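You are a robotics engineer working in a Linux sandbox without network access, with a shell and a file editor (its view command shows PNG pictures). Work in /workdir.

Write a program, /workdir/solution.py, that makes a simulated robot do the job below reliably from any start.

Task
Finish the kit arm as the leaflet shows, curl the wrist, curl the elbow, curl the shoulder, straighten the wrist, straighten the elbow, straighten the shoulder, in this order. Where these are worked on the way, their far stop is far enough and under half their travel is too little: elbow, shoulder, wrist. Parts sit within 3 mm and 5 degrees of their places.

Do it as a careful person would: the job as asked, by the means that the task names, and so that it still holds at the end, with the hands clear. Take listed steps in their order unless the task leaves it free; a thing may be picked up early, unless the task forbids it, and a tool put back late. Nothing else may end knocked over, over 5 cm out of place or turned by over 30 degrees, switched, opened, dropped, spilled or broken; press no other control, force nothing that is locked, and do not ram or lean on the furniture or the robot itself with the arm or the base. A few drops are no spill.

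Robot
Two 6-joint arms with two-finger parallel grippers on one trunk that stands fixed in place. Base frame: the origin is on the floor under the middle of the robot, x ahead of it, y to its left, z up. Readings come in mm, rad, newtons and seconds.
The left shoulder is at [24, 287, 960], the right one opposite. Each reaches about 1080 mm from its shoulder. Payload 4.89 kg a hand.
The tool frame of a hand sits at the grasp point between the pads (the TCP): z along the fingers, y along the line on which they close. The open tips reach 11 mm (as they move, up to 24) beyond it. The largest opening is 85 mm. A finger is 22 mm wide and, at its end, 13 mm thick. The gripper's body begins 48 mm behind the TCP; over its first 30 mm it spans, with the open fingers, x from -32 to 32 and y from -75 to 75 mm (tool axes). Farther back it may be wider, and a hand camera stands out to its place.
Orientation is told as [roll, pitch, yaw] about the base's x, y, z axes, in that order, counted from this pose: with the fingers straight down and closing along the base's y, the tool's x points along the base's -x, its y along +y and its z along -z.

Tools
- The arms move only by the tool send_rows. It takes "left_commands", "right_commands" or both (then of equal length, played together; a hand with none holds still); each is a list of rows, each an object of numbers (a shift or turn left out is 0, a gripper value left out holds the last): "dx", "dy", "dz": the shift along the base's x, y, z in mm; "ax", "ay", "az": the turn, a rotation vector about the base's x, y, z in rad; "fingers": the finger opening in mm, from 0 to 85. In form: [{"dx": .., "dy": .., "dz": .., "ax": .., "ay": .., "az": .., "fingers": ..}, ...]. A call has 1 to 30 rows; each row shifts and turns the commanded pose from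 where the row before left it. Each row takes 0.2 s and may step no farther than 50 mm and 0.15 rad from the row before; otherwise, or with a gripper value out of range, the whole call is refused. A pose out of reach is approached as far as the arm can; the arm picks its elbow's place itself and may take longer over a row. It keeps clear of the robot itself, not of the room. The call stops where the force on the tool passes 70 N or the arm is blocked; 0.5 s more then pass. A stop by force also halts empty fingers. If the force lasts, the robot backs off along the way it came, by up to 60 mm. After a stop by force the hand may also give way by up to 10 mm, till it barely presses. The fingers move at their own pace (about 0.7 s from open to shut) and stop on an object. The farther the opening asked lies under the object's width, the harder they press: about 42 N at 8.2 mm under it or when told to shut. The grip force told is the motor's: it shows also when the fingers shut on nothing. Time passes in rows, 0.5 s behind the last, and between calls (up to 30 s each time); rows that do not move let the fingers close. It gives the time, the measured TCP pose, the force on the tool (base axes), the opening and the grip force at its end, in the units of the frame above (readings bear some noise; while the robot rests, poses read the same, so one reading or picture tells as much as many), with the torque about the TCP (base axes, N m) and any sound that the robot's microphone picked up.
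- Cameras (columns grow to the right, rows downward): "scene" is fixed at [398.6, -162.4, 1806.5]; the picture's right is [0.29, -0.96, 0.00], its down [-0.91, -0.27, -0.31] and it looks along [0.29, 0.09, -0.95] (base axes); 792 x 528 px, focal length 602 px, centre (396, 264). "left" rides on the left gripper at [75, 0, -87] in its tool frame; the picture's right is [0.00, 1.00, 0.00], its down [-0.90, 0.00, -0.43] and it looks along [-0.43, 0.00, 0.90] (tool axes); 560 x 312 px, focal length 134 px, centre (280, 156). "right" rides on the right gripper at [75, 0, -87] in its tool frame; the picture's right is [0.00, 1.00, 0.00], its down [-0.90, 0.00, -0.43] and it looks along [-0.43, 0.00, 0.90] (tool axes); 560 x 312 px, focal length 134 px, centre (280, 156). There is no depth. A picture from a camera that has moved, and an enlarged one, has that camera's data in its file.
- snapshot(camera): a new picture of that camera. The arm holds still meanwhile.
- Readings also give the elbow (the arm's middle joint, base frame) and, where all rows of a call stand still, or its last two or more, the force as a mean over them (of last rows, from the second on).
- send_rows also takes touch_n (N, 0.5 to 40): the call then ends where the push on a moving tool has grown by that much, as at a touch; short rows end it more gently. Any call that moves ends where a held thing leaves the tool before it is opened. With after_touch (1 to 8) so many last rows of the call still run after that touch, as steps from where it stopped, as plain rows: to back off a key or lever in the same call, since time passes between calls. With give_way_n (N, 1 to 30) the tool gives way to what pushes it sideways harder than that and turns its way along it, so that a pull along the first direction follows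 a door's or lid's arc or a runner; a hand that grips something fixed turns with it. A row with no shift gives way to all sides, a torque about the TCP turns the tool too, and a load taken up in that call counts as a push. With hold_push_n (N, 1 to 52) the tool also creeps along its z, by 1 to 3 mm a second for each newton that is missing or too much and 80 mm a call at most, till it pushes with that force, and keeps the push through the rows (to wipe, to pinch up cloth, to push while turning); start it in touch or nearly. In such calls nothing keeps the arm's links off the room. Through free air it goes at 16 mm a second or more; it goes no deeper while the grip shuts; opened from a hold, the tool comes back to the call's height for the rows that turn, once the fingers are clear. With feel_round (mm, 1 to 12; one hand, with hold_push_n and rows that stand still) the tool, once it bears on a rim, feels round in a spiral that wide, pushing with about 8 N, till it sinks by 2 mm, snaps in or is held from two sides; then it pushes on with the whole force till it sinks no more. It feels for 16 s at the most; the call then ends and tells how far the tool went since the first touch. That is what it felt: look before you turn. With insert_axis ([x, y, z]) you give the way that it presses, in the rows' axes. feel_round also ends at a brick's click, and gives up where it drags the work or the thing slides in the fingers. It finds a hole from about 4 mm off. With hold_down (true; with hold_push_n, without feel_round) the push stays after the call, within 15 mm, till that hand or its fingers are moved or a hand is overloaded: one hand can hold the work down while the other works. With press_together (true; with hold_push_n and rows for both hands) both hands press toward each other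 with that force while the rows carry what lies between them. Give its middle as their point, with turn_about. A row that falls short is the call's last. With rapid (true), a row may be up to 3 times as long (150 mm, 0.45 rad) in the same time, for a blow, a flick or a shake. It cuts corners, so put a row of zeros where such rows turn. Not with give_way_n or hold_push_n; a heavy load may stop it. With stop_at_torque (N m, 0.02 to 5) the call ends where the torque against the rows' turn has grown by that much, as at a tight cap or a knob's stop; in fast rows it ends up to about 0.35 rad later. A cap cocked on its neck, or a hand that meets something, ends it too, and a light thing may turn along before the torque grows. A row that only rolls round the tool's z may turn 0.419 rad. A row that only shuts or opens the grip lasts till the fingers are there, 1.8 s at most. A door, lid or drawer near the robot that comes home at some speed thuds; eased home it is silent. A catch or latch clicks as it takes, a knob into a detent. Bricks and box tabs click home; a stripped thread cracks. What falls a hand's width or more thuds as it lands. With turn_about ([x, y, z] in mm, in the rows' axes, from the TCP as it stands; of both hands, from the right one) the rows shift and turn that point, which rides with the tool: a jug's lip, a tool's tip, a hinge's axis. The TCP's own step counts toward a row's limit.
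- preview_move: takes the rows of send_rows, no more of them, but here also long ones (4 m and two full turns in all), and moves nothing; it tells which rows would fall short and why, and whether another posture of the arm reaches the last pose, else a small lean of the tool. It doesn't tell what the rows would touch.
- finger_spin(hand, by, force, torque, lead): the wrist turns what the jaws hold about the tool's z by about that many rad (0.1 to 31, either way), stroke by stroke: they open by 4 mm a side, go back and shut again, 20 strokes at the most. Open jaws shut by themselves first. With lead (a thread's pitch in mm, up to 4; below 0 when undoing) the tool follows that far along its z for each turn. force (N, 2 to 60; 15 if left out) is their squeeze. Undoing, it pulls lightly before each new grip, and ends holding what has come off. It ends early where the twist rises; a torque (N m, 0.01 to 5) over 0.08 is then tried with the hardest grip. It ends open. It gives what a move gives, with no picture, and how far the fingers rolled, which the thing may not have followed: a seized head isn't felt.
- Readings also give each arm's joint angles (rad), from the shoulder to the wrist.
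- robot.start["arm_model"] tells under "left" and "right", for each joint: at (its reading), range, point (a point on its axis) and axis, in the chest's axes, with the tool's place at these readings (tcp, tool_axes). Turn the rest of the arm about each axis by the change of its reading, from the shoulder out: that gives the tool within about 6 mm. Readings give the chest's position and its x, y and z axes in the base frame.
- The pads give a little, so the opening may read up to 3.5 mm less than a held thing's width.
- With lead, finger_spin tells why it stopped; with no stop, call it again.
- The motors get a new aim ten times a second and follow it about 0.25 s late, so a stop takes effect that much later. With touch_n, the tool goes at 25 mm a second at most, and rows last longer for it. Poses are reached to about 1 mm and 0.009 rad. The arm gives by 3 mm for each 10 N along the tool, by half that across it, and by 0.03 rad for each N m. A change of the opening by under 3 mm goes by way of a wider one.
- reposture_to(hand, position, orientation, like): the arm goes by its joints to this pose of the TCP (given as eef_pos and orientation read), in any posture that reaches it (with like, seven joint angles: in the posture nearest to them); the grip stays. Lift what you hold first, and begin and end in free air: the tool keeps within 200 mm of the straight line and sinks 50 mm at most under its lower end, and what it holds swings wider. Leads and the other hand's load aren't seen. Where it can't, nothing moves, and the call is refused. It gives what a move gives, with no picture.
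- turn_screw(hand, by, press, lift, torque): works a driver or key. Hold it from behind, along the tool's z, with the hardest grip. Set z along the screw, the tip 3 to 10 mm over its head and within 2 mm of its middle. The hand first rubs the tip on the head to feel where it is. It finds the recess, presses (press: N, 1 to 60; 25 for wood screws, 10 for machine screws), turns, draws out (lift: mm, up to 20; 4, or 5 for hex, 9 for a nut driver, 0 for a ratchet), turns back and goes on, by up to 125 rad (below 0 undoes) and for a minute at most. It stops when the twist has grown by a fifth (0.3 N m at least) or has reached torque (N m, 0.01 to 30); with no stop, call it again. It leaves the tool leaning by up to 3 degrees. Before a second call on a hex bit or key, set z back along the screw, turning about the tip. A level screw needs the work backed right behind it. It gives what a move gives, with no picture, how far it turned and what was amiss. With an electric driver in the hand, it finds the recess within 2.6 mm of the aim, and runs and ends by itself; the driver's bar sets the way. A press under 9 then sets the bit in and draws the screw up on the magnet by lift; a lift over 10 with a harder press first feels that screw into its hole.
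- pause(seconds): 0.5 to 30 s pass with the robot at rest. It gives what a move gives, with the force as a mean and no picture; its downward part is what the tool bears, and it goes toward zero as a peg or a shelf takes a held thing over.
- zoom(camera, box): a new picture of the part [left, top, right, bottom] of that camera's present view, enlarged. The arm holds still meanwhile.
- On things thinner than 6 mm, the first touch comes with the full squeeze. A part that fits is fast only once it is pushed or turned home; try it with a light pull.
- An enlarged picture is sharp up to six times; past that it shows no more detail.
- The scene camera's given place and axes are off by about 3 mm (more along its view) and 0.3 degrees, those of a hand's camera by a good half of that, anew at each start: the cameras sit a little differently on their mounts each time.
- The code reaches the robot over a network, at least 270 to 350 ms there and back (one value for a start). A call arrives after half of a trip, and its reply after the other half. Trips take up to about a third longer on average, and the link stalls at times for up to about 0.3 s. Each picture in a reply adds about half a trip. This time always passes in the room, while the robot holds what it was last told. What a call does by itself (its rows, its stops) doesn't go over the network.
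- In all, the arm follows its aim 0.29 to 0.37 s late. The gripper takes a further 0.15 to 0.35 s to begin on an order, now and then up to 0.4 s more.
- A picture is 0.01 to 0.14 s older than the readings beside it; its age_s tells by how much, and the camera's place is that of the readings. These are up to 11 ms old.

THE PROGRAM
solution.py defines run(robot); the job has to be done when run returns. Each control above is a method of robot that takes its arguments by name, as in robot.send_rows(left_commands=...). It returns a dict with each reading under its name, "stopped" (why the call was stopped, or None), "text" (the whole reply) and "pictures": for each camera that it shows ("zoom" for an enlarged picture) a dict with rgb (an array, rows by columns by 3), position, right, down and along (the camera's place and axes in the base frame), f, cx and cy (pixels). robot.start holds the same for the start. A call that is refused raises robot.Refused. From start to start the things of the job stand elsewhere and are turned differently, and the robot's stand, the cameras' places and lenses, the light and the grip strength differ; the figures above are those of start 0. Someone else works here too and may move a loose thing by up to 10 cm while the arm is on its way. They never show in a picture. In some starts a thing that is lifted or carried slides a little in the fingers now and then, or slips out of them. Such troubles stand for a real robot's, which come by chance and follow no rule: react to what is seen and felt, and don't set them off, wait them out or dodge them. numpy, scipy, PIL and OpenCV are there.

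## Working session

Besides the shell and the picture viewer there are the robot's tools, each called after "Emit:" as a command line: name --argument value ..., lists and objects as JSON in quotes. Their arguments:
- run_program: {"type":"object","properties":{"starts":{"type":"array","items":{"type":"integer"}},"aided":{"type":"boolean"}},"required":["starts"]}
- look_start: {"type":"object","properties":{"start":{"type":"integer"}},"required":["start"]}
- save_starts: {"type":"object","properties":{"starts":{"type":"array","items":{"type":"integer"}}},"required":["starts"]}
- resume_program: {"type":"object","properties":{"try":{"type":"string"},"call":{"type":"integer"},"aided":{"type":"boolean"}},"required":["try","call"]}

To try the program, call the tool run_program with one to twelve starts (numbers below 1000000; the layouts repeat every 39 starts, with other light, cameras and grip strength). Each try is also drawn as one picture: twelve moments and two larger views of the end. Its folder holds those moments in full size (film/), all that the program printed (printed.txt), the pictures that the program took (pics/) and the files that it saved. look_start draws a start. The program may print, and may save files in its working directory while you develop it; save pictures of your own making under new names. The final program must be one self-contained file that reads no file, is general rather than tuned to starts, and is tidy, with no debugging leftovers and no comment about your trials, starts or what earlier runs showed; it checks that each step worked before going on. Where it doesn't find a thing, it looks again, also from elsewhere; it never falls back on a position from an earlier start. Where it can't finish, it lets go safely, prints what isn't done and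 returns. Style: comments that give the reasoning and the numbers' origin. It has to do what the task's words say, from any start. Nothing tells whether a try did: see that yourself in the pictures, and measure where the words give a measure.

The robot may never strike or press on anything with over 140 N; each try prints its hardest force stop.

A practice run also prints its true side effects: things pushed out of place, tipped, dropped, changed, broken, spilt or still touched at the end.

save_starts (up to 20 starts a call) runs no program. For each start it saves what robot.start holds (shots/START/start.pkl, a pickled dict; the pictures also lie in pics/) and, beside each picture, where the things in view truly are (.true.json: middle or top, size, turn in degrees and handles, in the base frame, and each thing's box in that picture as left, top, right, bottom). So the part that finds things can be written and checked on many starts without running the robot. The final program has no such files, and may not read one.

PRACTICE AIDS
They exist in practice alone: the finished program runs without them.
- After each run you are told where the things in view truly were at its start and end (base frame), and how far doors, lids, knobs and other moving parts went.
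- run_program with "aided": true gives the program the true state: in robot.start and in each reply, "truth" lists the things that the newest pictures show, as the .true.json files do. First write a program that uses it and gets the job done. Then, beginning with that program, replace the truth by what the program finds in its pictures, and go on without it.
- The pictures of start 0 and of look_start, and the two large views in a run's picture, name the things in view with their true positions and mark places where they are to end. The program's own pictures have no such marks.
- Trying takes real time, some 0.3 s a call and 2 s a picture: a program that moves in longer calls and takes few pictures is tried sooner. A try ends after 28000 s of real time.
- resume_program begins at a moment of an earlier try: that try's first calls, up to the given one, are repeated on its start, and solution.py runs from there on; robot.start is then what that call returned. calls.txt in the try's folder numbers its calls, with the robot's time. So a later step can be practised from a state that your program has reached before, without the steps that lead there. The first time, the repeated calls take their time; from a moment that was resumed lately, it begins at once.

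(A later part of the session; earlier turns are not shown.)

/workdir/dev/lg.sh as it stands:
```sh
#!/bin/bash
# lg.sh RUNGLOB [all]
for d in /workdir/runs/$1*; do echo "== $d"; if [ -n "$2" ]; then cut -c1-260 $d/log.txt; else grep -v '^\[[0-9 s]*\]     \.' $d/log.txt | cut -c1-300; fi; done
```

Emit:
run_program --starts '[274,275,277,278,279,280,281,283,285,286,287,289]' --aided true

```text
start 274: the program ran to its end; ended at 487 s after 219 calls; force stops 0; side effects: none; picture: runs/026_start274/film.png
truly, at the start (base frame, mm): green battery pack middle [636.0, 168.0, 751.0], turned -90.0 degrees; black servo board middle [479.0, 3.0, 751.0], turned -140.0 degrees; red receiver stick middle [474.0, -205.0, 751.0], turned -14.0 degrees; purple claw servo middle [378.0, -66.0, 758.0], turned 139.0 degrees; white claw middle [441.0, -61.0, 768.0], turned -153.0 degrees; wrist middle [571.0, -76.0, 997.0], turned to 0.0 degrees (shut 0.0, open 50.0); elbow middle [571.0, -76.0, 948.0], turned to 0.0 degrees (shut 0.0, open 80.0); shoulder middle [571.0, -76.0, 872.0], turned to 0.0 degrees (shut 0.0, open 30.0); flanged rod bearing middle [710.0, 196.0, 760.0], turned -135.0 degrees; black bump stop middle [668.0, 239.0, 750.0], turned -135.0 degrees
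truly, at the end (base frame, mm): green battery pack middle [674.0, -31.0, 757.0], turned -135.0 degrees; black servo board middle [621.0, 22.0, 763.0], turned -135.0 degrees; red receiver stick middle [617.0, 18.0, 775.0], turned -135.0 degrees; purple claw servo middle [569.0, -78.0, 1015.0], turned 45.0 degrees; white claw middle [569.0, -79.0, 1043.0], turned -135.0 degrees; wrist middle [570.0, -78.0, 997.0], turned to 0.9 degrees (shut 0.0, open 50.0); elbow middle [570.0, -77.0, 948.0], turned to 0.1 degrees (shut 0.0, open 80.0); shoulder middle [571.0, -77.0, 872.0], turned to 0.6 degrees (shut 0.0, open 30.0)
truly, parts that move: wrist turns from 0 (shut) to 50 (open) degrees: 0 at the start, 0 to 50 on the way, 0.9 at the end; elbow turns from 0 (shut) to 80 (open) degrees: 0 at the start, 0 to 80 on the way, 0.1 at the end; shoulder turns from 0 (shut) to 30 (open) degrees: 0 at the start, 0 to 30 on the way, 0.6 at the end
done

start 275: the program ran to its end; ended at 1332 s after 511 calls; force stops 0; side effects: none; picture: runs/026_start275/film.png
truly, at the start (base frame, mm): green battery pack middle [531.0, 77.0, 751.0], turned -118.0 degrees; black servo board middle [684.0, 242.0, 751.0], turned 161.0 degrees; red receiver stick middle [454.0, 49.0, 750.0], turned -106.0 degrees; purple claw servo middle [598.0, 110.0, 758.0], turned 117.0 degrees; white claw middle [457.0, -20.0, 768.0], turned 111.0 degrees; wrist middle [642.0, -6.0, 997.0], turned to 0.0 degrees (shut 0.0, open 50.0); elbow middle [642.0, -6.0, 948.0], turned to 0.0 degrees (shut 0.0, open 80.0); shoulder middle [642.0, -6.0, 872.0], turned to 0.0 degrees (shut 0.0, open 30.0)
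truly, at the end (base frame, mm): green battery pack middle [745.0, 40.0, 757.0], turned -135.0 degrees; black servo board middle [691.0, 93.0, 763.0], turned -135.0 degrees; red receiver stick middle [687.0, 89.0, 775.0], turned 45.0 degrees; purple claw servo middle [641.0, -7.0, 1015.0], turned 45.0 degrees; white claw middle [640.0, -8.0, 1043.0], turned 45.0 degrees; wrist middle [641.0, -7.0, 997.0], turned to 1.1 degrees (shut 0.0, open 50.0); elbow middle [641.0, -6.0, 948.0], turned to 0.1 degrees (shut 0.0, open 80.0); shoulder middle [642.0, -6.0, 872.0], turned to 0.4 degrees (shut 0.0, open 30.0)
truly, parts that move: wrist turns from 0 (shut) to 50 (open) degrees: 0 at the start, 0 to 50 on the way, 1.1 at the end; elbow turns from 0 (shut) to 80 (open) degrees: 0 at the start, 0 to 80 on the way, 0.1 at the end; shoulder turns from 0 (shut) to 30 (open) degrees: 0 at the start, 0 to 30 on the way, 0.4 at the end
the left hand was stopped: stopped in row 10 (left hand): the force on the tool changed by as much as was asked; the commanded pose now lies on the row's line, as far along as the tool got
the claw is no longer where it was
done

start 277: the program ran to its end; ended at 570 s after 249 calls; force stops 0; side effects: none; picture: runs/026_start277/film.png
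truly, at the start (base frame, mm): green battery pack middle [912.0, 84.0, 751.0], turned -20.0 degrees; black servo board middle [691.0, -53.0, 751.0], turned 63.0 degrees; red receiver stick middle [857.0, 165.0, 750.0], turned -94.0 degrees; purple claw servo middle [734.0, 8.0, 758.0], turned 129.0 degrees; white claw middle [737.0, -196.0, 769.0], turned 167.0 degrees; wrist middle [819.0, -112.0, 997.0], turned to 0.0 degrees (shut 0.0, open 50.0); elbow middle [819.0, -112.0, 948.0], turned to 0.0 degrees (shut 0.0, open 80.0); shoulder middle [819.0, -112.0, 872.0], turned to 0.0 degrees (shut 0.0, open 30.0)
truly, at the end (base frame, mm): green battery pack middle [921.0, -66.0, 757.0], turned -135.0 degrees; black servo board middle [868.0, -13.0, 763.0], turned -135.0 degrees; red receiver stick middle [864.0, -17.0, 775.0], turned -135.0 degrees; purple claw servo middle [818.0, -113.0, 1015.0], turned 45.0 degrees; white claw middle [817.0, -114.0, 1043.0], turned 45.0 degrees; wrist middle [818.0, -112.0, 997.0], turned to 2.4 degrees (shut 0.0, open 50.0); elbow middle [819.0, -112.0, 948.0], turned to 0.1 degrees (shut 0.0, open 80.0); shoulder middle [819.0, -112.0, 872.0], turned to 0.0 degrees (shut 0.0, open 30.0)
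truly, parts that move: wrist turns from 0 (shut) to 50 (open) degrees: 0 at the start, 0 to 50 on the way, 2.4 at the end; elbow turns from 0 (shut) to 80 (open) degrees: 0 at the start, 0 to 80 on the way, 0.1 at the end; shoulder turns from 0 (shut) to 30 (open) degrees: 0 at the start, 0 to 30 on the way, 0 at the end
done

start 278: the program ran to its end; ended at 525 s after 221 calls; force stops 0; side effects: none; picture: runs/026_start278/film.png
truly, at the start (base frame, mm): green battery pack middle [453.0, -109.0, 752.0], turned 97.0 degrees; black servo board middle [717.0, 220.0, 751.0], turned 25.0 degrees; red receiver stick middle [640.0, 157.0, 750.0], turned 53.0 degrees; purple claw servo middle [390.0, -13.0, 758.0], turned -5.0 degrees; white claw middle [532.0, 75.0, 768.0], turned -84.0 degrees; wrist middle [642.0, -6.0, 997.0], turned to 0.0 degrees (shut 0.0, open 50.0); elbow middle [642.0, -6.0, 948.0], turned to 0.0 degrees (shut 0.0, open 80.0); shoulder middle [642.0, -6.0, 872.0], turned to 0.0 degrees (shut 0.0, open 30.0)
truly, at the end (base frame, mm): green battery pack middle [745.0, 41.0, 757.0], turned 45.0 degrees; black servo board middle [692.0, 93.0, 763.0], turned -135.0 degrees; red receiver stick middle [688.0, 89.0, 774.0], turned 45.0 degrees; purple claw servo middle [641.0, -7.0, 1015.0], turned -135.0 degrees; white claw middle [641.0, -7.0, 1043.0], turned 45.0 degrees; wrist middle [641.0, -7.0, 997.0], turned to 0.9 degrees (shut 0.0, open 50.0); elbow middle [642.0, -6.0, 948.0], turned to 0.3 degrees (shut 0.0, open 80.0); shoulder middle [642.0, -6.0, 872.0], turned to 0.1 degrees (shut 0.0, open 30.0)
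truly, parts that move: wrist turns from 0 (shut) to 50 (open) degrees: 0 at the start, 0 to 50 on the way, 0.9 at the end; elbow turns from 0 (shut) to 80 (open) degrees: 0 at the start, 0 to 80 on the way, 0.3 at the end; shoulder turns from 0 (shut) to 30 (open) degrees: 0 at the start, 0 to 30 on the way, 0.1 at the end
done

start 279: the program ran to its end; ended at 546 s after 236 calls; force stops 0; side effects: none; picture: runs/026_start279/film.png
truly, at the start (base frame, mm): green battery pack middle [657.0, 48.0, 751.0], turned -145.0 degrees; black servo board middle [833.0, 87.0, 751.0], turned 30.0 degrees; red receiver stick middle [562.0, -133.0, 750.0], turned 12.0 degrees; purple claw servo middle [506.0, -127.0, 758.0], turned -127.0 degrees; white claw middle [598.0, -218.0, 769.0], turned 36.0 degrees; wrist middle [748.0, -112.0, 997.0], turned to 0.0 degrees (shut 0.0, open 50.0); elbow middle [748.0, -112.0, 948.0], turned to 0.0 degrees (shut 0.0, open 80.0); shoulder middle [748.0, -112.0, 872.0], turned to 0.0 degrees (shut 0.0, open 30.0)
truly, at the end (base frame, mm): green battery pack middle [851.0, -66.0, 757.0], turned 45.0 degrees; black servo board middle [798.0, -13.0, 763.0], turned -135.0 degrees; red receiver stick middle [794.0, -17.0, 774.0], turned -135.0 degrees; purple claw servo middle [748.0, -112.0, 1015.0], turned -135.0 degrees; white claw middle [747.0, -113.0, 1043.0], turned 45.0 degrees; wrist middle [748.0, -112.0, 997.0], turned to 1.0 degrees (shut 0.0, open 50.0); elbow middle [748.0, -112.0, 948.0], turned to 0.1 degrees (shut 0.0, open 80.0); shoulder middle [748.0, -112.0, 872.0], turned to 0.0 degrees (shut 0.0, open 30.0)
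truly, parts that move: wrist turns from 0 (shut) to 50 (open) degrees: 0 at the start, 0 to 50 on the way, 1 at the end; elbow turns from 0 (shut) to 80 (open) degrees: 0 at the start, 0 to 80 on the way, 0.1 at the end; shoulder turns from 0 (shut) to 30 (open) degrees: 0 at the start, 0 to 30 on the way, 0 at the end
done

start 280: the program ran to its end; ended at 488 s after 218 calls; force stops 0; side effects: none; picture: runs/026_start280/film.png
truly, at the start (base frame, mm): green battery pack middle [653.0, 132.0, 751.0], turned -140.0 degrees; black servo board middle [713.0, 68.0, 751.0], turned 52.0 degrees; red receiver stick middle [521.0, -110.0, 750.0], turned -66.0 degrees; purple claw servo middle [495.0, -37.0, 758.0], turned 68.0 degrees; white claw middle [577.0, -72.0, 768.0], turned 22.0 degrees; wrist middle [748.0, -41.0, 997.0], turned to 0.0 degrees (shut 0.0, open 50.0); elbow middle [748.0, -41.0, 948.0], turned to 0.0 degrees (shut 0.0, open 80.0); shoulder middle [748.0, -41.0, 872.0], turned to 0.0 degrees (shut 0.0, open 30.0)
truly, at the end (base frame, mm): green battery pack middle [851.0, 5.0, 757.0], turned 45.0 degrees; black servo board middle [798.0, 58.0, 763.0], turned -135.0 degrees; red receiver stick middle [794.0, 54.0, 774.0], turned -135.0 degrees; purple claw servo middle [747.0, -42.0, 1015.0], turned 45.0 degrees; white claw middle [746.0, -43.0, 1043.0], turned 45.0 degrees; wrist middle [747.0, -42.0, 997.0], turned to 0.8 degrees (shut 0.0, open 50.0); elbow middle [747.0, -42.0, 948.0], turned to 0.1 degrees (shut 0.0, open 80.0); shoulder middle [748.0, -41.0, 872.0], turned to 0.4 degrees (shut 0.0, open 30.0)
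truly, parts that move: wrist turns from 0 (shut) to 50 (open) degrees: 0 at the start, 0 to 50 on the way, 0.8 at the end; elbow turns from 0 (shut) to 80 (open) degrees: 0 at the start, 0 to 80 on the way, 0.1 at the end; shoulder turns from 0 (shut) to 30 (open) degrees: 0 at the start, 0 to 30 on the way, 0.4 at the end
done

start 281: the program ran to its end; ended at 532 s after 226 calls; force stops 0; side effects: none; picture: runs/026_start281/film.png
truly, at the start (base frame, mm): green battery pack middle [540.0, 181.0, 751.0], turned -46.0 degrees; black servo board middle [663.0, 255.0, 751.0], turned 110.0 degrees; red receiver stick middle [517.0, -84.0, 751.0], turned 170.0 degrees; purple claw servo middle [474.0, 118.0, 758.0], turned -166.0 degrees; white claw middle [419.0, 45.0, 768.0], turned -177.0 degrees; wrist middle [607.0, 30.0, 997.0], turned to 0.0 degrees (shut 0.0, open 50.0); elbow middle [607.0, 30.0, 948.0], turned to 0.0 degrees (shut 0.0, open 80.0); shoulder middle [607.0, 30.0, 872.0], turned to 0.0 degrees (shut 0.0, open 30.0)
truly, at the end (base frame, mm): green battery pack middle [709.0, 75.0, 757.0], turned 45.0 degrees; black servo board middle [656.0, 129.0, 763.0], turned -135.0 degrees; red receiver stick middle [652.0, 125.0, 774.0], turned 45.0 degrees; purple claw servo middle [606.0, 29.0, 1015.0], turned -135.0 degrees; white claw middle [606.0, 29.0, 1043.0], turned -135.0 degrees; wrist middle [606.0, 29.0, 997.0], turned to 1.0 degrees (shut 0.0, open 50.0); elbow middle [607.0, 30.0, 948.0], turned to 0.1 degrees (shut 0.0, open 80.0); shoulder middle [607.0, 30.0, 872.0], turned to 0.0 degrees (shut 0.0, open 30.0)
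truly, parts that move: wrist turns from 0 (shut) to 50 (open) degrees: 0 at the start, 0 to 50 on the way, 1 at the end; elbow turns from 0 (shut) to 80 (open) degrees: 0 at the start, 0 to 80 on the way, 0.1 at the end; shoulder turns from 0 (shut) to 30 (open) degrees: 0 at the start, 0 to 30 on the way, 0 at the end
done

start 283: the program ran to its end; ended at 586 s after 236 calls; force stops 0; side effects: none; picture: runs/026_start283/film.png
truly, at the start (base frame, mm): green battery pack middle [388.0, 43.0, 751.0], turned -108.0 degrees; black servo board middle [356.0, 197.0, 751.0], turned 15.0 degrees; red receiver stick middle [355.0, -109.0, 750.0], turned 175.0 degrees; purple claw servo middle [535.0, -87.0, 759.0], turned -14.0 degrees; white claw middle [405.0, -152.0, 768.0], turned -142.0 degrees; wrist middle [508.0, 50.0, 997.0], turned to 0.0 degrees (shut 0.0, open 50.0); elbow middle [508.0, 50.0, 948.0], turned to 0.0 degrees (shut 0.0, open 80.0); shoulder middle [508.0, 50.0, 872.0], turned to 0.0 degrees (shut 0.0, open 30.0); blue micro servo middle [533.0, 341.0, 758.0], turned -90.0 degrees; yellow pinion middle [593.0, 341.0, 749.0], turned -90.0 degrees; red thumb nut middle [473.0, 341.0, 748.0], turned 90.0 degrees; limit switch module middle [533.0, 403.0, 755.0], turned -90.0 degrees; flanged rod bearing middle [413.0, 341.0, 760.0], turned -90.0 degrees; purple hand wheel middle [593.0, 403.0, 752.0], turned -90.0 degrees; red thumb nut middle [473.0, 403.0, 748.0], turned 90.0 degrees; flanged rod bearing middle [413.0, 403.0, 760.0], turned -90.0 degrees
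truly, at the end (base frame, mm): green battery pack middle [548.0, 154.0, 757.0], turned 90.0 degrees; black servo board middle [473.0, 155.0, 763.0], turned -90.0 degrees; red receiver stick middle [473.0, 149.0, 775.0], turned -90.0 degrees; purple claw servo middle [508.0, 46.0, 1015.0], turned 90.0 degrees; white claw middle [508.0, 45.0, 1043.0], turned 90.0 degrees; wrist middle [508.0, 47.0, 997.0], turned to 0.9 degrees (shut 0.0, open 50.0); elbow middle [508.0, 49.0, 948.0], turned to 1.9 degrees (shut 0.0, open 80.0); shoulder middle [508.0, 50.0, 872.0], turned to 0.0 degrees (shut 0.0, open 30.0)
truly, parts that move: wrist turns from 0 (shut) to 50 (open) degrees: 0 at the start, 0 to 50 on the way, 0.9 at the end; elbow turns from 0 (shut) to 80 (open) degrees: 0 at the start, 0 to 80 on the way, 1.9 at the end; shoulder turns from 0 (shut) to 30 (open) degrees: 0 at the start, 0 to 30 on the way, 0 at the end
done

start 285: the program ran to its end; ended at 527 s after 237 calls; force stops 0; side effects: none; picture: runs/026_start285/film.png
truly, at the start (base frame, mm): green battery pack middle [517.0, 83.0, 751.0], turned -150.0 degrees; black servo board middle [508.0, 194.0, 751.0], turned 120.0 degrees; red receiver stick middle [483.0, -47.0, 750.0], turned 65.0 degrees; purple claw servo middle [619.0, -159.0, 759.0], turned 32.0 degrees; white claw middle [534.0, -43.0, 768.0], turned -27.0 degrees; wrist middle [658.0, 0.0, 997.0], turned to 0.0 degrees (shut 0.0, open 50.0); elbow middle [658.0, 0.0, 948.0], turned to 0.0 degrees (shut 0.0, open 80.0); shoulder middle [658.0, 0.0, 872.0], turned to 0.0 degrees (shut 0.0, open 30.0); flanged rod bearing middle [563.0, 291.0, 760.0], turned -90.0 degrees; black bump stop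 middle [503.0, 291.0, 750.0], turned -90.0 degrees; flanged rod bearing middle [563.0, 353.0, 760.0], turned -90.0 degrees; red thumb nut middle [623.0, 291.0, 748.0], turned 90.0 degrees; black bump stop middle [503.0, 353.0, 750.0], turned -90.0 degrees
truly, at the end (base frame, mm): green battery pack middle [698.0, 105.0, 757.0], turned 90.0 degrees; black servo board middle [623.0, 105.0, 763.0], turned -90.0 degrees; red receiver stick middle [623.0, 98.0, 774.0], turned 90.0 degrees; purple claw servo middle [658.0, -1.0, 1015.0], turned -90.0 degrees; white claw middle [658.0, -1.0, 1043.0], turned -90.0 degrees; wrist middle [658.0, 0.0, 997.0], turned to 0.9 degrees (shut 0.0, open 50.0); elbow middle [658.0, 0.0, 948.0], turned to 0.1 degrees (shut 0.0, open 80.0); shoulder middle [658.0, 0.0, 872.0], turned to 0.0 degrees (shut 0.0, open 30.0)
truly, parts that move: wrist turns from 0 (shut) to 50 (open) degrees: 0 at the start, 0 to 50 on the way, 0.9 at the end; elbow turns from 0 (shut) to 80 (open) degrees: 0 at the start, 0 to 80 on the way, 0.1 at the end; shoulder turns from 0 (shut) to 30 (open) degrees: 0 at the start, 0 to 30 on the way, 0 at the end
done

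start 286: the program ran to its end; ended at 645 s after 278 calls; force stops 0; side effects: none; picture: runs/026_start286/film.png
truly, at the start (base frame, mm): green battery pack middle [676.0, 93.0, 751.0], turned 112.0 degrees; black servo board middle [895.0, 129.0, 751.0], turned 141.0 degrees; red receiver stick middle [622.0, -205.0, 751.0], turned -17.0 degrees; purple claw servo middle [637.0, 27.0, 758.0], turned -73.0 degrees; white claw middle [537.0, -13.0, 768.0], turned 48.0 degrees; wrist middle [748.0, -41.0, 997.0], turned to 0.0 degrees (shut 0.0, open 50.0); elbow middle [748.0, -41.0, 948.0], turned to 0.0 degrees (shut 0.0, open 80.0); shoulder middle [748.0, -41.0, 872.0], turned to 0.0 degrees (shut 0.0, open 30.0)
truly, at the end (base frame, mm): green battery pack middle [851.0, 4.0, 757.0], turned 45.0 degrees; black servo board middle [798.0, 58.0, 763.0], turned -135.0 degrees; red receiver stick middle [794.0, 54.0, 774.0], turned -135.0 degrees; purple claw servo middle [747.0, -42.0, 1015.0], turned -135.0 degrees; white claw middle [746.0, -43.0, 1043.0], turned 44.0 degrees; wrist middle [748.0, -42.0, 997.0], turned to 2.3 degrees (shut 0.0, open 50.0); elbow middle [748.0, -41.0, 948.0], turned to 0.1 degrees (shut 0.0, open 80.0); shoulder middle [748.0, -41.0, 872.0], turned to 0.0 degrees (shut 0.0, open 30.0)
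truly, parts that move: wrist turns from 0 (shut) to 50 (open) degrees: 0 at the start, 0 to 50 on the way, 2.3 at the end; elbow turns from 0 (shut) to 80 (open) degrees: 0 at the start, 0 to 80 on the way, 0.1 at the end; shoulder turns from 0 (shut) to 30 (open) degrees: 0 at the start, 0 to 30 on the way, 0 at the end
the left hand was stopped: stopped in row 17 (left hand): the held thing left the tool; the commanded pose is now the measured one
done

start 287: the program ran to its end; ended at 601 s after 259 calls; force stops 0; side effects: none; picture: runs/026_start287/film.png
truly, at the start (base frame, mm): green battery pack middle [488.0, 137.0, 751.0], turned 109.0 degrees; black servo board middle [584.0, 246.0, 751.0], turned -93.0 degrees; red receiver stick middle [737.0, 258.0, 750.0], turned -121.0 degrees; purple claw servo middle [390.0, 10.0, 758.0], turned -19.0 degrees; white claw middle [431.0, 60.0, 768.0], turned 30.0 degrees; wrist middle [642.0, 65.0, 997.0], turned to 0.0 degrees (shut 0.0, open 50.0); elbow middle [642.0, 65.0, 948.0], turned to 0.0 degrees (shut 0.0, open 80.0); shoulder middle [642.0, 65.0, 872.0], turned to 0.0 degrees (shut 0.0, open 30.0)
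truly, at the end (base frame, mm): green battery pack middle [744.0, 110.0, 757.0], turned -135.0 degrees; black servo board middle [692.0, 164.0, 763.0], turned -135.0 degrees; red receiver stick middle [688.0, 160.0, 774.0], turned 45.0 degrees; purple claw servo middle [640.0, 63.0, 1015.0], turned 45.0 degrees; white claw middle [640.0, 63.0, 1043.0], turned -135.0 degrees; wrist middle [641.0, 64.0, 997.0], turned to 1.1 degrees (shut 0.0, open 50.0); elbow middle [641.0, 64.0, 948.0], turned to 0.1 degrees (shut 0.0, open 80.0); shoulder middle [642.0, 65.0, 872.0], turned to 0.4 degrees (shut 0.0, open 30.0)
truly, parts that move: wrist turns from 0 (shut) to 50 (open) degrees: 0 at the start, 0 to 50 on the way, 1.1 at the end; elbow turns from 0 (shut) to 80 (open) degrees: 0 at the start, 0 to 80 on the way, 0.1 at the end; shoulder turns from 0 (shut) to 30 (open) degrees: 0 at the start, 0 to 30 on the way, 0.4 at the end
the left hand was stopped: stopped in row 30 (left hand): the held thing left the tool; the commanded pose is now the measured one
done

start 289: the program ran to its end; ended at 561 s after 255 calls; force stops 0; side effects: none; picture: runs/026_start289/film.png
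truly, at the start (base frame, mm): green battery pack middle [610.0, -59.0, 751.0], turned 16.0 degrees; black servo board middle [866.0, 200.0, 751.0], turned -95.0 degrees; red receiver stick middle [692.0, 8.0, 750.0], turned 99.0 degrees; purple claw servo middle [753.0, 18.0, 758.0], turned 36.0 degrees; white claw middle [781.0, 141.0, 768.0], turned 58.0 degrees; wrist middle [819.0, -41.0, 997.0], turned to 0.0 degrees (shut 0.0, open 50.0); elbow middle [819.0, -41.0, 948.0], turned to 0.0 degrees (shut 0.0, open 80.0); shoulder middle [819.0, -41.0, 872.0], turned to 0.0 degrees (shut 0.0, open 30.0)
truly, at the end (base frame, mm): green battery pack middle [922.0, 4.0, 757.0], turned -135.0 degrees; black servo board middle [868.0, 58.0, 763.0], turned -135.0 degrees; red receiver stick middle [864.0, 54.0, 774.0], turned 45.0 degrees; purple claw servo middle [818.0, -42.0, 1015.0], turned 45.0 degrees; white claw middle [818.0, -42.0, 1043.0], turned 45.0 degrees; wrist middle [819.0, -41.0, 997.0], turned to 1.1 degrees (shut 0.0, open 50.0); elbow middle [819.0, -41.0, 948.0], turned to 0.1 degrees (shut 0.0, open 80.0); shoulder middle [819.0, -41.0, 872.0], turned to 0.0 degrees (shut 0.0, open 30.0)
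truly, parts that move: wrist turns from 0 (shut) to 50 (open) degrees: 0 at the start, 0 to 50 on the way, 1.1 at the end; elbow turns from 0 (shut) to 80 (open) degrees: 0 at the start, 0 to 80 on the way, 0.1 at the end; shoulder turns from 0 (shut) to 30 (open) degrees: 0 at the start, 0 to 30 on the way, 0 at the end
done
```

```bash
cd /workdir; dev/lg.sh 026_start275 | grep -v 'search\|free_hand' | grep -B6 -A42 'PRINT the left hand was' | cut -c1-190
```

```text
[240 641s] measure_load battery ->  moved -0.3 -0.2 0.5 | -0.2 -0.1 0.0 err [0.3 0.1 0. ] yaw 0.3 tilt 0/0 angles 0.0/0.0 0.0/0.0 0.0/0.0 kit 642.4 -6.0 741.5 | 0.0 -0.0 -44.9 share 0.73 ov6
[247 652s] lower_in battery ->  True at 0.6 -0.5 1.9 | 0.0 -0.1 -0.2 catches 0  cpu 0
[250 655s] check_seat battery left ->  True at 0.4 -0.9 -0.4 | -0.9 0.5 -0.2 err [0.9 0.5 0.1] yaw -0.1 tilt 1/0 ev 0.63 share 0.82 ov69-69 cpu 0
[250 655s] plan servo board ->  servo board left w46/58 t[10, 10] h7.0/0  cpu 0
[252 660s] confirm servo board ->  True err [0.6 0.7 0. ] yaw 0.3 tilt 0/0 share 0.62 ov70-70 cpu 1
[253 664s] pick_up servo board -> FAIL Trouble("the left hand was stopped: stopped in row 10 (left hand): the force on the tool changed by as much as was asked; the commanded pose now lies o
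[253 664s] PRINT the left hand was stopped: stopped in row 10 (left hand): the force on the tool changed by as much as was asked; the commanded pose now lies on the row's line, as far along 
[271 671s] changed_areas ->  [[664.0, 69.0], [880.0, 233.0], [830.0, 141.0]] share 0.62 ov71-76 cpu 1
[275 702s] inspect servo board ->  w -1.0 err [ 188.6 -188.4   20. ] yaw -23.9 tilt 119/0 share 0.38 ov77-78 cpu 17
[279 728s] inspect servo board ->  w -2.3 err [ 98.3 148.2  -0.2] yaw 71.8 tilt 180/0 share 0.08 ov79-80 cpu 17
[283 756s] inspect servo board ->  w -2.4 err [160.3 187.1  20.3] yaw 7.2 tilt 90/0 share 0.08 ov81-82 cpu 17
[292 788s] inspect servo board ->  w 8.6 err [-0.2 -0.8 -0.1] yaw 0.3 tilt 0/0 share 0.36 ov83-84 cpu 19
[292 788s] locate servo board ->  err [-0.2 -0.8 -0.1] yaw 0.3 tilt 0/0 share 0.36 ov71-84 cpu 89
[292 788s] plan servo board ->  servo board left w46/58 t[10, 10] h5.0/0  cpu 0
[294 809s] confirm servo board ->  True err [-0.3 -0.3 -0.2] yaw 0.3 tilt 0/0 share 0.56 ov85-85 cpu 1
[302 826s] pick_up servo board ->  gap 46.1  cpu 0
[305 831s] measure_load servo board ->  moved -0.1 -0.0 0.4 | -0.1 0.0 -0.1 err [-0.1  0.4 -0.5] yaw 0.4 tilt 0/0 angles 0.0/0.0 0.0/0.0 0.0/0.0 kit 642.1 -5.4 741.5 | 0.0 -0.0 -44.9 share 0
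[312 841s] lower_in servo board ->  True at 0.4 0.4 -0.4 | 0.0 -0.1 -0.2 catches 1  cpu 0
[315 845s] check_seat servo board left ->  True at 0.0 0.0 0.0 | 0.0 0.0 0.0 err [ 0.7  0.7 -0.1] yaw 0.2 tilt 0/0 ev 0.71 share 0.72 ov87-87 cpu 0
[315 845s] plan receiver ->  receiver left w16/28 t[0, 0] h5.0/0  cpu 1
[317 850s] confirm receiver ->  True err [-0.2  1.1 -1.1] yaw 0.0 tilt 0/0 share 0.85 ov88-88 cpu 1
[323 864s] pick_up receiver ->  gap 15.9  cpu 0
[327 874s] measure_load receiver ->  moved -0.3 0.0 0.5 | 0.1 0.3 0.2 err [ 0.1 -0.1 -0.4] yaw 0.4 tilt 1/1 angles 0.0/0.0 0.0/0.0 0.0/0.0 kit 642.1 -6.3 741.5 | 0.0 -0.0 -44.9 share 0.81 ov
[338 889s] lower_in receiver ->  True at -0.3 -0.2 1.1 | -0.4 0.1 -0.2 catches 2  cpu 0
[341 893s] check_seat receiver left ->  True at 0.0 0.0 0.0 | 0.0 0.0 0.0 err [-0.1 -0.7 -1.3] yaw 0.0 tilt 0/0 ev 0.80 share 0.81 ov90-90 cpu 0
[341 893s] plan claw servo ->  claw servo left w12/24 t[0, 0] h9.0/0  cpu 1
[343 898s] confirm claw servo ->  True err [ 0.1 -0.5 -0.3] yaw 0.8 tilt 0/0 share 0.68 ov91-91 cpu 1
[347 909s] pick_up claw servo ->  gap 11.9  cpu 0
[349 914s] measure_load claw servo ->  moved 0.5 0.0 -1.0 | 0.1 -0.3 -0.0 err [-1.5 -0.3 -1.9] yaw -0.0 tilt 1/0 angles 0.0/0.0 -0.1/0.0 -0.3/0.0 kit 641.7 -6.1 741.5 | 0.0 -0.0 -44.9 share 
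[357 925s] lower_in claw servo ->  True at 0.9 -0.1 -1.2 | -0.3 0.1 0.0 catches 3  cpu 0
[360 929s] check_seat claw servo left ->  True at 0.0 0.0 0.0 | 0.0 0.0 0.0 err [-0.4 -0.2 -0. ] yaw 0.2 tilt 1/0 ev 0.64 share 0.68 ov93-93 cpu 0
[360 929s] plan claw ->  claw left w19/31 t[0, 1] h12.0/0  cpu 1
[363 945s] confirm claw ->  False err [18.4  2.5 -0.5] yaw 0.5 tilt 0/0 share 0.16 ov94-94 cpu 1
[363 945s] PRINT the claw is no longer where it was
[366 952s] measure_arm ->  angles -0.1/0.0 0.1/0.0 0.2/0.0 share 0.70 ov95-96 cpu 2
[387 959s] changed_areas ->  [[669.0, 239.0], [674.0, 77.0], [879.0, 182.0]] share 0.70 ov97-102 cpu 1
[391 1000s] inspect claw ->  w -1.0 err [ 140.8 -177.4   -2.5] yaw -67.2 tilt 147/0 share 0.25 ov103-104 cpu 34
[395 1038s] inspect claw ->  w 10.2 err [ 0.8 -0.7 -0.9] yaw 0.3 tilt 0/0 share 0.32 ov105-106 cpu 23
[395 1038s] locate claw ->  err [ 0.8 -0.7 -0.9] yaw 0.3 tilt 0/0 share 0.32 ov97-106 cpu 81
[395 1038s] plan claw ->  claw left w19/31 t[0, 0] h12.0/0  cpu 1
[397 1065s] confirm claw ->  True err [ 0.5 -0.3 -1.2] yaw 0.2 tilt 0/0 share 0.60 ov107-107 cpu 1
[403 1079s] pick_up claw ->  gap 19.2  cpu 0
[405 1084s] measure_load claw ->  moved -0.0 -0.0 0.1 | -0.2 0.4 0.1 err [-0.6 -1.  -0.7] yaw 0.3 tilt 0/0 angles -0.1/0.0 -0.6/0.0 0.1/0.0 kit 641.5 -6.3 741.5 | 0.0 -0.0 -44.9 share 0.65 o
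[414 1099s] lower_in claw ->  True at 1.3 0.2 -0.4 | 0.2 -0.1 0.2 catches 4  cpu 0
[417 1103s] check_seat claw left ->  True at 0.0 0.0 0.0 | 0.0 0.0 0.0 err [-0.7 -0.8 -0.5] yaw 0.2 tilt 1/0 ev 0.44 share 0.57 ov109-109 cpu 0
[419 1110s] check_seat battery left ->  True at -0.0 0.0 0.7 | -0.0 1.5 -0.2 err [0.3 0.4 1.2] yaw -0.0 tilt 1/0 ev 0.62 share 0.74 ov110-110 cpu 0
[420 1110s] check_seat servo board left ->  True at 0.0 0.0 0.0 | 0.0 0.0 0.0 err [ 1.   0.1 -0.1] yaw 0.2 tilt 0/0 ev 0.63 share 0.67 ov111-111 cpu 0
[421 1110s] check_seat receiver left ->  True at 0.0 0.0 0.0 | 0.0 0.0 0.0 err [ 0.7 -0.2 -1.3] yaw 0.2 tilt 0/0 ev 0.77 share 0.81 ov112-112 cpu 0
[424 1116s] measure_arm ->  angles 0.0/0.0 0.1/0.0 -0.1/0.0 share 0.71 ov113-114 cpu 3
```

```bash
cd /workdir; for s in 283 277 286 274; do dev/lg.sh 026_start$s | grep 'bend plan\|measure_arm' | sed 's/share.*//; s/^\[[^]]*\]//; s/measure_arm ->  angles//' | paste - - | tail -6 | cut -c1-150; echo; done;  dev/lg.sh 026_start283 all | grep -A12 'bend plan elbow.* to 0' | cut -c1-170;  dev/lg.sh 026_start277 all | grep -A12 'bend plan wrist.* to 0' | cut -c1-170
```

```text
  -0.0/0.0 0.4/0.0 49.5/50.0 	   bend plan elbow right w33 to 80 z=[-0.   -0.64 -0.77]
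  0.8/0.8 79.5/80.0 50.5/50.0 	   bend plan shoulder right w45 to 30 z=[-0.   -0.64 -0.77]
  29.9/30.0 79.4/80.0 50.6/50.0 	   bend plan wrist right w22 to 0 z=[-0.   -0.94  0.34]
  30.0/30.0 78.6/78.8 -0.0/0.0 	   bend plan elbow right w33 to 0 z=[-0.   -0.77 -0.64]
  28.2/28.3 1.9/1.8 0.8/0.7 	   bend plan shoulder left w26 to 0 z=[ 0.77  0.   -0.64]
  0.0/0.0 2.0/1.9 0.7/0.9 	  -0.1/0.0 2.1/1.9 0.5/0.9 

  0.9/0.7 79.2/80.0 50.7/50.0 	   bend plan shoulder left w26 to 30 z=[ 0.94  0.   -0.34]
  29.8/30.0 79.5/80.0 50.6/50.0 	   bend plan wrist right w22 to 0 z=[-0.   -0.98 -0.17]
  29.9/29.9 79.4/79.9 1.7/1.4 	   bend plan elbow right w33 to 0 z=[-0.   -0.64 -0.77]
  26.8/26.9 6.2/6.0 2.1/2.1 	   bend plan elbow right w19 to 0 z=[ 0.87  0.   -0.5 ]
  25.7/25.9 0.4/0.0 2.0/2.2 	   bend plan shoulder right w26 to 0 z=[ 0.77  0.   -0.64]
  -0.1/0.0 0.4/0.1 2.0/2.4 	  -0.0/0.0 0.3/0.1 2.1/2.4 

  -0.4/0.0 3.3/2.4 49.2/50.0 	   bend plan elbow left w19 to 80 z=[ 0.94  0.   -0.34]
  0.4/0.7 79.9/80.0 49.9/50.0 	   bend plan shoulder left w26 to 30 z=[ 0.94  0.   -0.34]
  29.5/30.0 80.6/80.0 49.8/50.0 	   bend plan wrist left w22 to 0 z=[-0.   -0.94  0.34]
  29.2/29.6 79.0/78.9 1.9/1.4 	   bend plan elbow left w33 to 0 z=[-0.   -0.87 -0.5 ]
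  28.3/28.3 -0.1/0.0 2.5/2.1 	   bend plan shoulder left w26 to 0 z=[ 0.94  0.   -0.34]
  -0.1/0.0 0.0/0.1 2.5/2.3 	  -0.0/0.0 0.3/0.1 2.0/2.3 

  -0.2/0.0 3.9/3.4 49.0/50.0 	   bend plan elbow left w33 to 80 z=[-0.   -0.64 -0.77]
  1.4/1.3 79.3/80.0 50.4/50.0 	   bend plan shoulder left w26 to 30 z=[ 0.94  0.   -0.34]
  29.9/30.0 79.5/80.0 50.7/50.0 	   bend plan wrist left w22 to 0 z=[-0.   -0.94  0.34]
  29.9/30.0 79.8/80.0 0.0/0.0 	   bend plan elbow left w33 to 0 z=[-0.   -0.87 -0.5 ]
  28.9/29.1 0.3/0.0 0.5/0.7 	   bend plan shoulder left w26 to 0 z=[ 0.94  0.   -0.34]
  0.4/0.6 0.4/0.1 0.6/0.9 	  0.6/0.6 0.3/0.1 0.7/0.9 

[206 500s]   bend plan elbow right w33 to 0 z=[-0.   -0.77 -0.64]
[207 511s]     . r 19  49.0 [508.2, -80.7, 925.9] F [-0.8, -0.2, -0.2] T [0.01, -0.01, 0.01] gap 49.2 0.1  
[208 515s]     . r 10 {'touch_n': 5}  [508.1, -35.1, 896.2] F [0.7, -0.1, -0.4] T [0.0, -0.02, 0.0] gap 49.2 0.0  
[209 516s]     . r 1   [508.2, -35.5, 896.9] F [-0.3, -1.1, -0.5] T [0.01, 0.0, 0.04] gap 49.2 0.2  
[210 519s]     . r 3  28.0 [508.0, -35.4, 896.9] F [-2.0, 0.3, 0.2] T [0.02, -0.06, 0.16] gap 33.4 22.6  
[211 525s]     . r 24 {'touch_n': 18}  [508.0, -1.0, 943.2] F [0.8, -0.4, -1.7] T [0.13, 0.1, -0.24] gap 33.4 22.1  
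[212 527s]     . r 3  49.0 [507.9, -0.9, 943.2] F [-0.3, 0.2, -0.3] T [0.01, 0.0, 0.0] gap 49.3 0.1  
[213 529s]     . r 5   [508.9, 15.5, 993.1] F [-0.7, 0.8, -0.1] T [0.02, -0.02, 0.02] gap 49.3 0.0  
[213 529s] swing elbow ->  angles 30.0/28.3 0.0/1.8 -0.0/0.7  cpu 1
[214 533s]     . r 14  85.0 [358.6, -6.8, 1054.1] F [0.3, 0.5, -0.2] T [-0.03, 0.01, 0.0] gap 85.2 0.0  
[216 533s] measure_arm ->  angles 28.2/28.3 1.9/1.8 0.8/0.7 share 0.74 ov52-53 cpu 4
[216 533s]   bend plan shoulder left w26 to 0 z=[ 0.77  0.   -0.64]
[217 541s]     . r 12  85.0 [299.0, -407.5, 1200.1] F [-0.2, 0.4, 0.5] T [-0.01, -0.01, 0.04] gap 85.2 0.1  
[194 435s]   bend plan wrist right w22 to 0 z=[-0.   -0.98 -0.17]
[195 444s]     . l 16  85.0 [300.4, 409.2, 1201.9] F [-0.6, -0.1, -0.3] T [0.01, -0.02, 0.0] gap 85.2 0.1  
[196 448s]     . r 14  38.3 [689.3, -244.0, 872.7] F [0.2, 0.9, -0.7] T [-0.03, -0.03, -0.04] gap 38.4 0.1  
[197 451s]     . r 10 {'touch_n': 5}  [728.4, -201.1, 861.7] F [0.7, 0.0, 0.9] T [0.0, 0.03, -0.01] gap 38.4 0.0  
[198 453s]     . r 1   [728.1, -201.8, 862.9] F [0.2, 0.4, 0.0] T [-0.05, -0.03, 0.02] gap 38.4 0.1  
[199 454s]     . r 1   [728.3, -202.8, 863.1] F [-0.6, 1.5, -0.2] T [0.02, 0.0, 0.0] gap 38.4 0.0  
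[200 456s]     . r 3  17.3 [728.0, -202.6, 863.1] F [-2.8, 0.0, 0.2] T [0.0, -0.01, 0.26] gap 22.2 12.3  
[201 460s]     . r 16 {'touch_n': 18}  [726.5, -204.1, 884.0] F [0.2, 0.5, -1.1] T [-0.05, -0.04, 0.0] gap 22.2 12.6  
[202 462s]     . r 3  38.3 [726.8, -204.2, 885.2] F [0.1, 0.5, 0.0] T [-0.01, 0.02, -0.02] gap 38.5 0.1  
[203 464s]     . r 5   [707.1, -223.5, 931.5] F [0.2, 0.9, 0.1] T [-0.03, 0.02, 0.01] gap 38.5 0.1  
[203 464s] swing wrist ->  angles 29.8/29.9 79.5/79.9 0.0/1.4  cpu 1
[204 468s]     . r 14  85.0 [654.2, -62.4, 993.6] F [-0.4, 0.1, 0.7] T [0.02, -0.05, 0.01] gap 85.2 0.2  
[206 468s] measure_arm ->  angles 29.9/29.9 79.4/79.9 1.7/1.4 share 0.63 ov49-50 cpu 4
```

```bash
cd /workdir; dev/lg.sh 026_start275 | grep -v 'free_hand' | sed -n 1,52p | cut -c1-200; dev/lg.sh 026_start275 all | grep -B6 -A8 'PRINT the left hand was' | cut -c1-190
```

```text
== /workdir/runs/026_start275
[5 5s] find_kit ->  kit 641.1 -5.3 742.7 | 0.0 -0.0 -45.0 true [642.0, -6.0, 827.0] cam [ 75.7   0.2 -87.6] share 0.36 ov0-2 cpu 17
[12 5s]   search battery 10.5s [(0.82, 786, 46, 752, 1.0), (0.73, 777, 54, 752, 1.0), (0.66, 494, -109, 752, 1.0), (0.66, 497, -116, 752, 1.0)] true [531.0, 77.0, 751.0]
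[12 5s]   search servo board 12.5s [(0.7, 435, -158, 752, 1.0), (0.66, 445, -149, 752, 1.0), (0.65, 436, -148, 752, 1.0), (0.53, 506, -30, 752, 1.0)] true [684.0, 242.0, 751.0]
[12 5s]   search receiver 8.7s [(0.8, 489, -77, 750, 1.0), (0.78, 491, -75, 750, 1.0), (0.72, 440, -125, 750, 1.0), (0.67, 418, -143, 750, 1.0)] true [454.0, 49.0, 750.0]
[12 5s]   search claw servo 4.1s [(0.76, 428, -152, 759, 1.0), (0.73, 473, -22, 759, 1.0), (0.71, 494, -12, 759, 1.0), (0.7, 473, -22, 759, 1.0)] true [598.0, 110.0, 758.0]
[12 5s]   search claw 12.0s [(1.16, 474, -17, 769, 1.0), (1.14, 474, -17, 769, 1.0), (0.75, 490, -25, 769, 1.0), (0.74, 475, -21, 769, 1.0)] true [457.0, -20.0, 768.0]
[33 42s] changed_areas ->  [[725.0, 131.0], [616.0, 23.0], [914.0, 227.0]] share 0.21 ov3-8 cpu 1
[33 42s]   search battery 11.2s [(1.23, 787, 46, 751, -1.0), (1.22, 787, 46, 752, -1.0), (0.9, 911, 101, 759, -0.0), (0.83, 918, 107, 751, -1.0)] true [531.0, 77.0, 751.0]
[33 42s]   search battery 10.3s [(1.21, 787, 46, 752, -1.0), (1.2, 787, 46, 752, -1.0), (0.93, 590, -70, 763, 0.0), (0.46, 650, -10, 752, -1.0)] true [531.0, 77.0, 751.0]
[33 42s]   search battery 0.7s [(0.36, 960, 219, 762, 0.0), (0.34, 935, 222, 774, 0.0), (0.32, 966, 223, 779, -0.0), (0.28, 942, 222, 777, -0.0)] true [531.0, 77.0, 751.0]
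[42 90s] survey ->  kit 642.1 -5.9 741.5 | 0.0 -0.0 -44.9 true [642.0, -6.0, 827.0] cam [ 74.5  -0.5 -86.3] share 0.78 ov9-14 cpu 6
[46 98s] inspect battery ->  w -1.0 err [ 2.189e+02 -3.720e+01  1.000e-01] yaw -16.8 tilt 180/0 share 0.46 ov9-16 cpu 15
[50 117s] inspect battery ->  w -1.5 err [  70.8 -139.4    8.9] yaw 73.1 tilt 90/0 share 0.33 ov17-18 cpu 10
[54 136s] inspect battery ->  w -0.0 err [ 3.587e+02  2.730e+01 -1.000e-01] yaw 73.1 tilt 180/0 share 0.18 ov19-20 cpu 11
[67 149s]   search battery 23.6s [(1.91, 534, 75, 747, 1.0), (1.91, 534, 75, 747, 1.0), (1.88, 534, 75, 746, -1.0), (1.7, 534, 75, 745, -1.0)] true [531.0, 77.0, 751.0]
[71 174s] inspect battery ->  w 5.7 err [-0.1  0.5  0.2] yaw 0.6 tilt 0/0 share 0.58 ov21-22 cpu 10
[71 174s] locate battery ->  err [-0.1  0.5  0.2] yaw 0.6 tilt 0/0 share 0.58 ov3-22 cpu 78
[91 189s] changed_areas ->  [[703.0, 108.0], [502.0, -30.0], [871.0, 197.0], [883.0, 304.0]] share 0.58 ov23-28 cpu 0
[91 189s]   search servo board 43.4s [(0.75, 822, 29, 765, -0.0), (0.57, 746, -26, 771, 0.0), (0.52, 767, -32, 764, 0.0), (0.5, 768, -33, 764, 0.0)] true [684.0, 242.0, 751.0]
[91 189s]   search servo board 17.7s [(0.66, 548, -20, 763, -0.0), (0.58, 586, -21, 750, -1.0), (0.55, 588, -21, 750, -1.0), (0.51, 561, -19, 773, -0.0)] true [684.0, 242.0, 751.0]
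[91 189s]   search servo board 12.0s [(0.61, 868, 87, 752, -1.0), (0.6, 970, 188, 773, -0.0), (0.6, 974, 190, 772, 0.0), (0.58, 960, 187, 775, 0.0)] true [684.0, 242.0, 751.0]
[91 189s]   search servo board 3.3s [(0.13, 898, 303, 766, -0.0), (0.13, 896, 284, 770, -0.0), (0.11, 877, 300, 772, 0.0), (0.11, 872, 318, 772, 0.0)] true [684.0, 242.0, 751.0]
[95 228s] inspect servo board ->  w -0.8 err [ 159.2 -233.2   20.3] yaw 17.5 tilt 90/0 share 0.19 ov29-30 cpu 16
[99 256s] inspect servo board ->  w -0.4 err [-144.  -292.5   -0.3] yaw -25.9 tilt 180/0 share 0.29 ov31-32 cpu 18
[103 284s] inspect servo board ->  w -0.9 err [ 175.2 -190.4   28.3] yaw -62.0 tilt 62/0 share 0.32 ov33-34 cpu 17
[116 304s]   search servo board 12.0s [(1.61, 687, 244, 747, 1.0), (1.33, 685, 239, 748, -1.0), (1.31, 685, 239, 748, -1.0), (1.04, 685, 234, 745, 1.0)] true [684.0, 242.0, 751.0]
[120 329s] inspect servo board ->  w 8.8 err [ 0.4 -0.3  0. ] yaw 0.3 tilt 0/0 share 0.38 ov35-36 cpu 15
[120 329s] locate servo board ->  err [ 0.4 -0.3  0. ] yaw 0.3 tilt 0/0 share 0.38 ov23-36 cpu 101
[142 348s] changed_areas ->  [[726.0, 173.0], [671.0, 76.0], [819.0, 132.0], [885.0, 171.0]] share 0.38 ov37-42 cpu 1
[142 348s]   search receiver 3.9s [(0.74, 697, 45, 757, -0.0), (0.68, 812, 71, 749, -1.0), (0.66, 813, 71, 749, -1.0), (0.64, 741, 51, 749, -0.0)] true [454.0, 49.0, 750.0]
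[142 348s]   search receiver 9.7s [(0.72, 622, -212, 751, -1.0), (0.69, 624, -212, 750, -1.0), (0.64, 976, 183, 759, 0.0), (0.57, 569, 8, 746, 0.0)] true [454.0, 49.0, 750.0]
[142 348s]   search receiver 0.6s [(0.64, 816, 85, 749, -1.0), (0.52, 818, 85, 748, -1.0), (0.47, 828, 91, 750, -1.0), (0.42, 814, 88, 749, 1.0)] true [454.0, 49.0, 750.0]
[142 348s]   search receiver 0.6s [(0.62, 893, 123, 751, -1.0), (0.6, 891, 123, 752, -1.0), (0.47, 882, 117, 749, 1.0), (0.43, 933, 164, 750, -0.0)] true [454.0, 49.0, 750.0]
[146 382s] inspect receiver ->  w -3.4 err [238.  -31.4  22.9] yaw 47.7 tilt 88/0 share 0.18 ov43-44 cpu 11
[150 400s] inspect receiver ->  w -7.1 err [ 151.5 -260.9   -1. ] yaw 55.9 tilt 180/0 share 0.25 ov45-46 cpu 13
[154 421s] inspect receiver ->  w 3.3 err [ 3.131e+02  1.750e+01 -3.000e-01] yaw 61.0 tilt 106/0 share 0.26 ov47-48 cpu 12
[167 437s]   search receiver 6.3s [(1.69, 455, 49, 749, 1.0), (1.66, 455, 49, 749, 1.0), (1.45, 455, 49, 754, -1.0), (1.41, 455, 49, 754, -1.0)] true [454.0, 49.0, 750.0]
[171 456s] inspect receiver ->  w 13.6 err [ 0.4  0.  -1. ] yaw 0.1 tilt 0/0 share 0.48 ov49-50 cpu 12
[171 456s] locate receiver ->  err [ 0.4  0.  -1. ] yaw 0.1 tilt 0/0 share 0.48 ov37-50 cpu 71
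[196 472s] changed_areas ->  [[715.0, 121.0], [591.0, -4.0], [878.0, 220.0], [809.0, 84.0]] share 0.48 ov51-56 cpu 1
[196 472s]   search claw servo 5.1s [(1.01, 975, 187, 757, -1.0), (0.98, 969, 188, 758, -1.0), (0.96, 985, 193, 752, 0.0), (0.95, 987, 185, 752, -0.0)] true [598.0, 110.0, 758.0]
[196 472s]   search claw servo 4.2s [(0.91, 437, -151, 748, 0.0), (0.77, 639, -204, 753, -0.0), (0.69, 601, -83, 756, -1.0), (0.58, 614, -212, 758, -1.0)] true [598.0, 110.0, 758.0]
[196 472s]   search claw servo 1.0s [(1.0, 978, 193, 755, -0.0), (0.96, 969, 188, 758, -1.0), (0.96, 969, 189, 757, -1.0), (0.92, 970, 184, 758, -1.0)] true [598.0, 110.0, 758.0]
[196 472s]   search claw servo 0.4s [(0.76, 804, 54, 748, 0.0), (0.71, 804, 56, 748, -0.0), (0.5, 813, 77, 758, -1.0), (0.43, 819, 79, 751, -0.0)] true [598.0, 110.0, 758.0]
[200 503s] inspect claw servo ->  w -1.1 err [352.8  79.5  -4.9] yaw 55.0 tilt 90/0 share 0.11 ov57-58 cpu 11
[205 528s] inspect claw servo ->  w -3.2 err [-168.7 -253.1   -0.6] yaw 3.7 tilt 180/0 share 0.24 ov59-60 cpu 14
[209 547s] inspect claw servo ->  w -4.0 err [  72.4 -310.6    4.9] yaw 49.9 tilt 149/0 share 0.29 ov61-62 cpu 11
[222 562s]   search claw servo 8.2s [(1.65, 868, 183, 758, 1.0), (1.4, 600, 110, 755, 1.0), (1.36, 600, 110, 753, -1.0), (1.32, 600, 110, 753, -1.0)] true [598.0, 110.0, 758.0]
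[226 583s] inspect claw servo ->  w -3.8 err [265.2  72.2  -0.8] yaw -72.1 tilt 180/0 share 0.72 ov63-64 cpu 13
[230 604s] inspect claw servo ->  w 5.9 err [ 0.  -0.6 -0.5] yaw -0.3 tilt 0/0 share 0.40 ov65-66 cpu 12
[230 604s] locate claw servo ->  err [ 0.  -0.6 -0.5] yaw -0.3 tilt 0/0 share 0.40 ov51-66 cpu 82
[250 655s] plan servo board ->  servo board left w46/58 t[10, 10] h7.0/0  cpu 0
[251 660s]     . l 10  57.8 [695.9, 238.8, 819.5] F [-0.5, 0.4, -0.1] T [-0.03, -0.01, 0.0] gap 58.3 0.1  
[252 660s]   search servo board 0.9s [(1.54, 685, 243, 751, 1.0), (1.09, 684, 243, 751, 1.0), (0.65, 683, 230, 751, 1.0), (0.62, 680, 232, 751, 1.0)] true [684.0, 242.0, 751.0]
[252 660s] confirm servo board ->  True err [0.6 0.7 0. ] yaw 0.3 tilt 0/0 share 0.62 ov70-70 cpu 1
[253 664s]     . l 10 {'touch_n': 6}  [688.8, 240.3, 777.3] F [0.4, -0.2, 1.7] T [-0.02, 0.04, 0.01] gap 58.3 0.5 stopped in row 10 (left hand): the force on the tool changed by as much as w
[253 664s] pick_up servo board -> FAIL Trouble("the left hand was stopped: stopped in row 10 (left hand): the force on the tool changed by as much as was asked; the commanded pose now lies o
[253 664s] PRINT the left hand was stopped: stopped in row 10 (left hand): the force on the tool changed by as much as was asked; the commanded pose now lies on the row's line, as far along 
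[254 667s]     . l 4 {'touch_n': 15}  [697.7, 238.1, 830.5] F [-0.5, 0.1, -0.4] T [0.0, 0.04, 0.0] gap 58.3 0.0  
[254 667s] free_hand ->    cpu 0
[255 671s]     . l 15  85.0 [299.0, 410.4, 1198.8] F [-0.4, -0.1, -1.0] T [-0.02, 0.03, 0.01] gap 85.2 0.2  
[271 671s] changed_areas ->  [[664.0, 69.0], [880.0, 233.0], [830.0, 141.0]] share 0.62 ov71-76 cpu 1
[271 671s]   search servo board 11.9s [(0.97, 821, 29, 766, -0.0), (0.71, 748, 386, 770, 0.0), (0.69, 791, 408, 772, -0.0), (0.63, 737, -28, 771, 0.0)] true [642.0, 211.0, 751.0]
[271 671s]   search servo board 1.6s [(0.25, 930, 170, 773, -0.0), (0.24, 917, 155, 762, -0.0), (0.24, 961, 219, 764, -0.0), (0.24, 899, 135, 762, -0.0)] true [642.0, 211.0, 751.0]
[271 671s]   search servo board 1.2s [(0.36, 829, 71, 770, 0.0), (0.35, 871, 116, 764, -0.0), (0.35, 822, 80, 769, 0.0), (0.34, 832, 74, 772, -0.1)] true [642.0, 211.0, 751.0]
[272 699s]     . l 18  85.0 [817.2, 49.6, 898.9] F [-0.5, 0.7, -0.8] T [0.01, 0.02, 0.01] gap 85.2 0.0  
```

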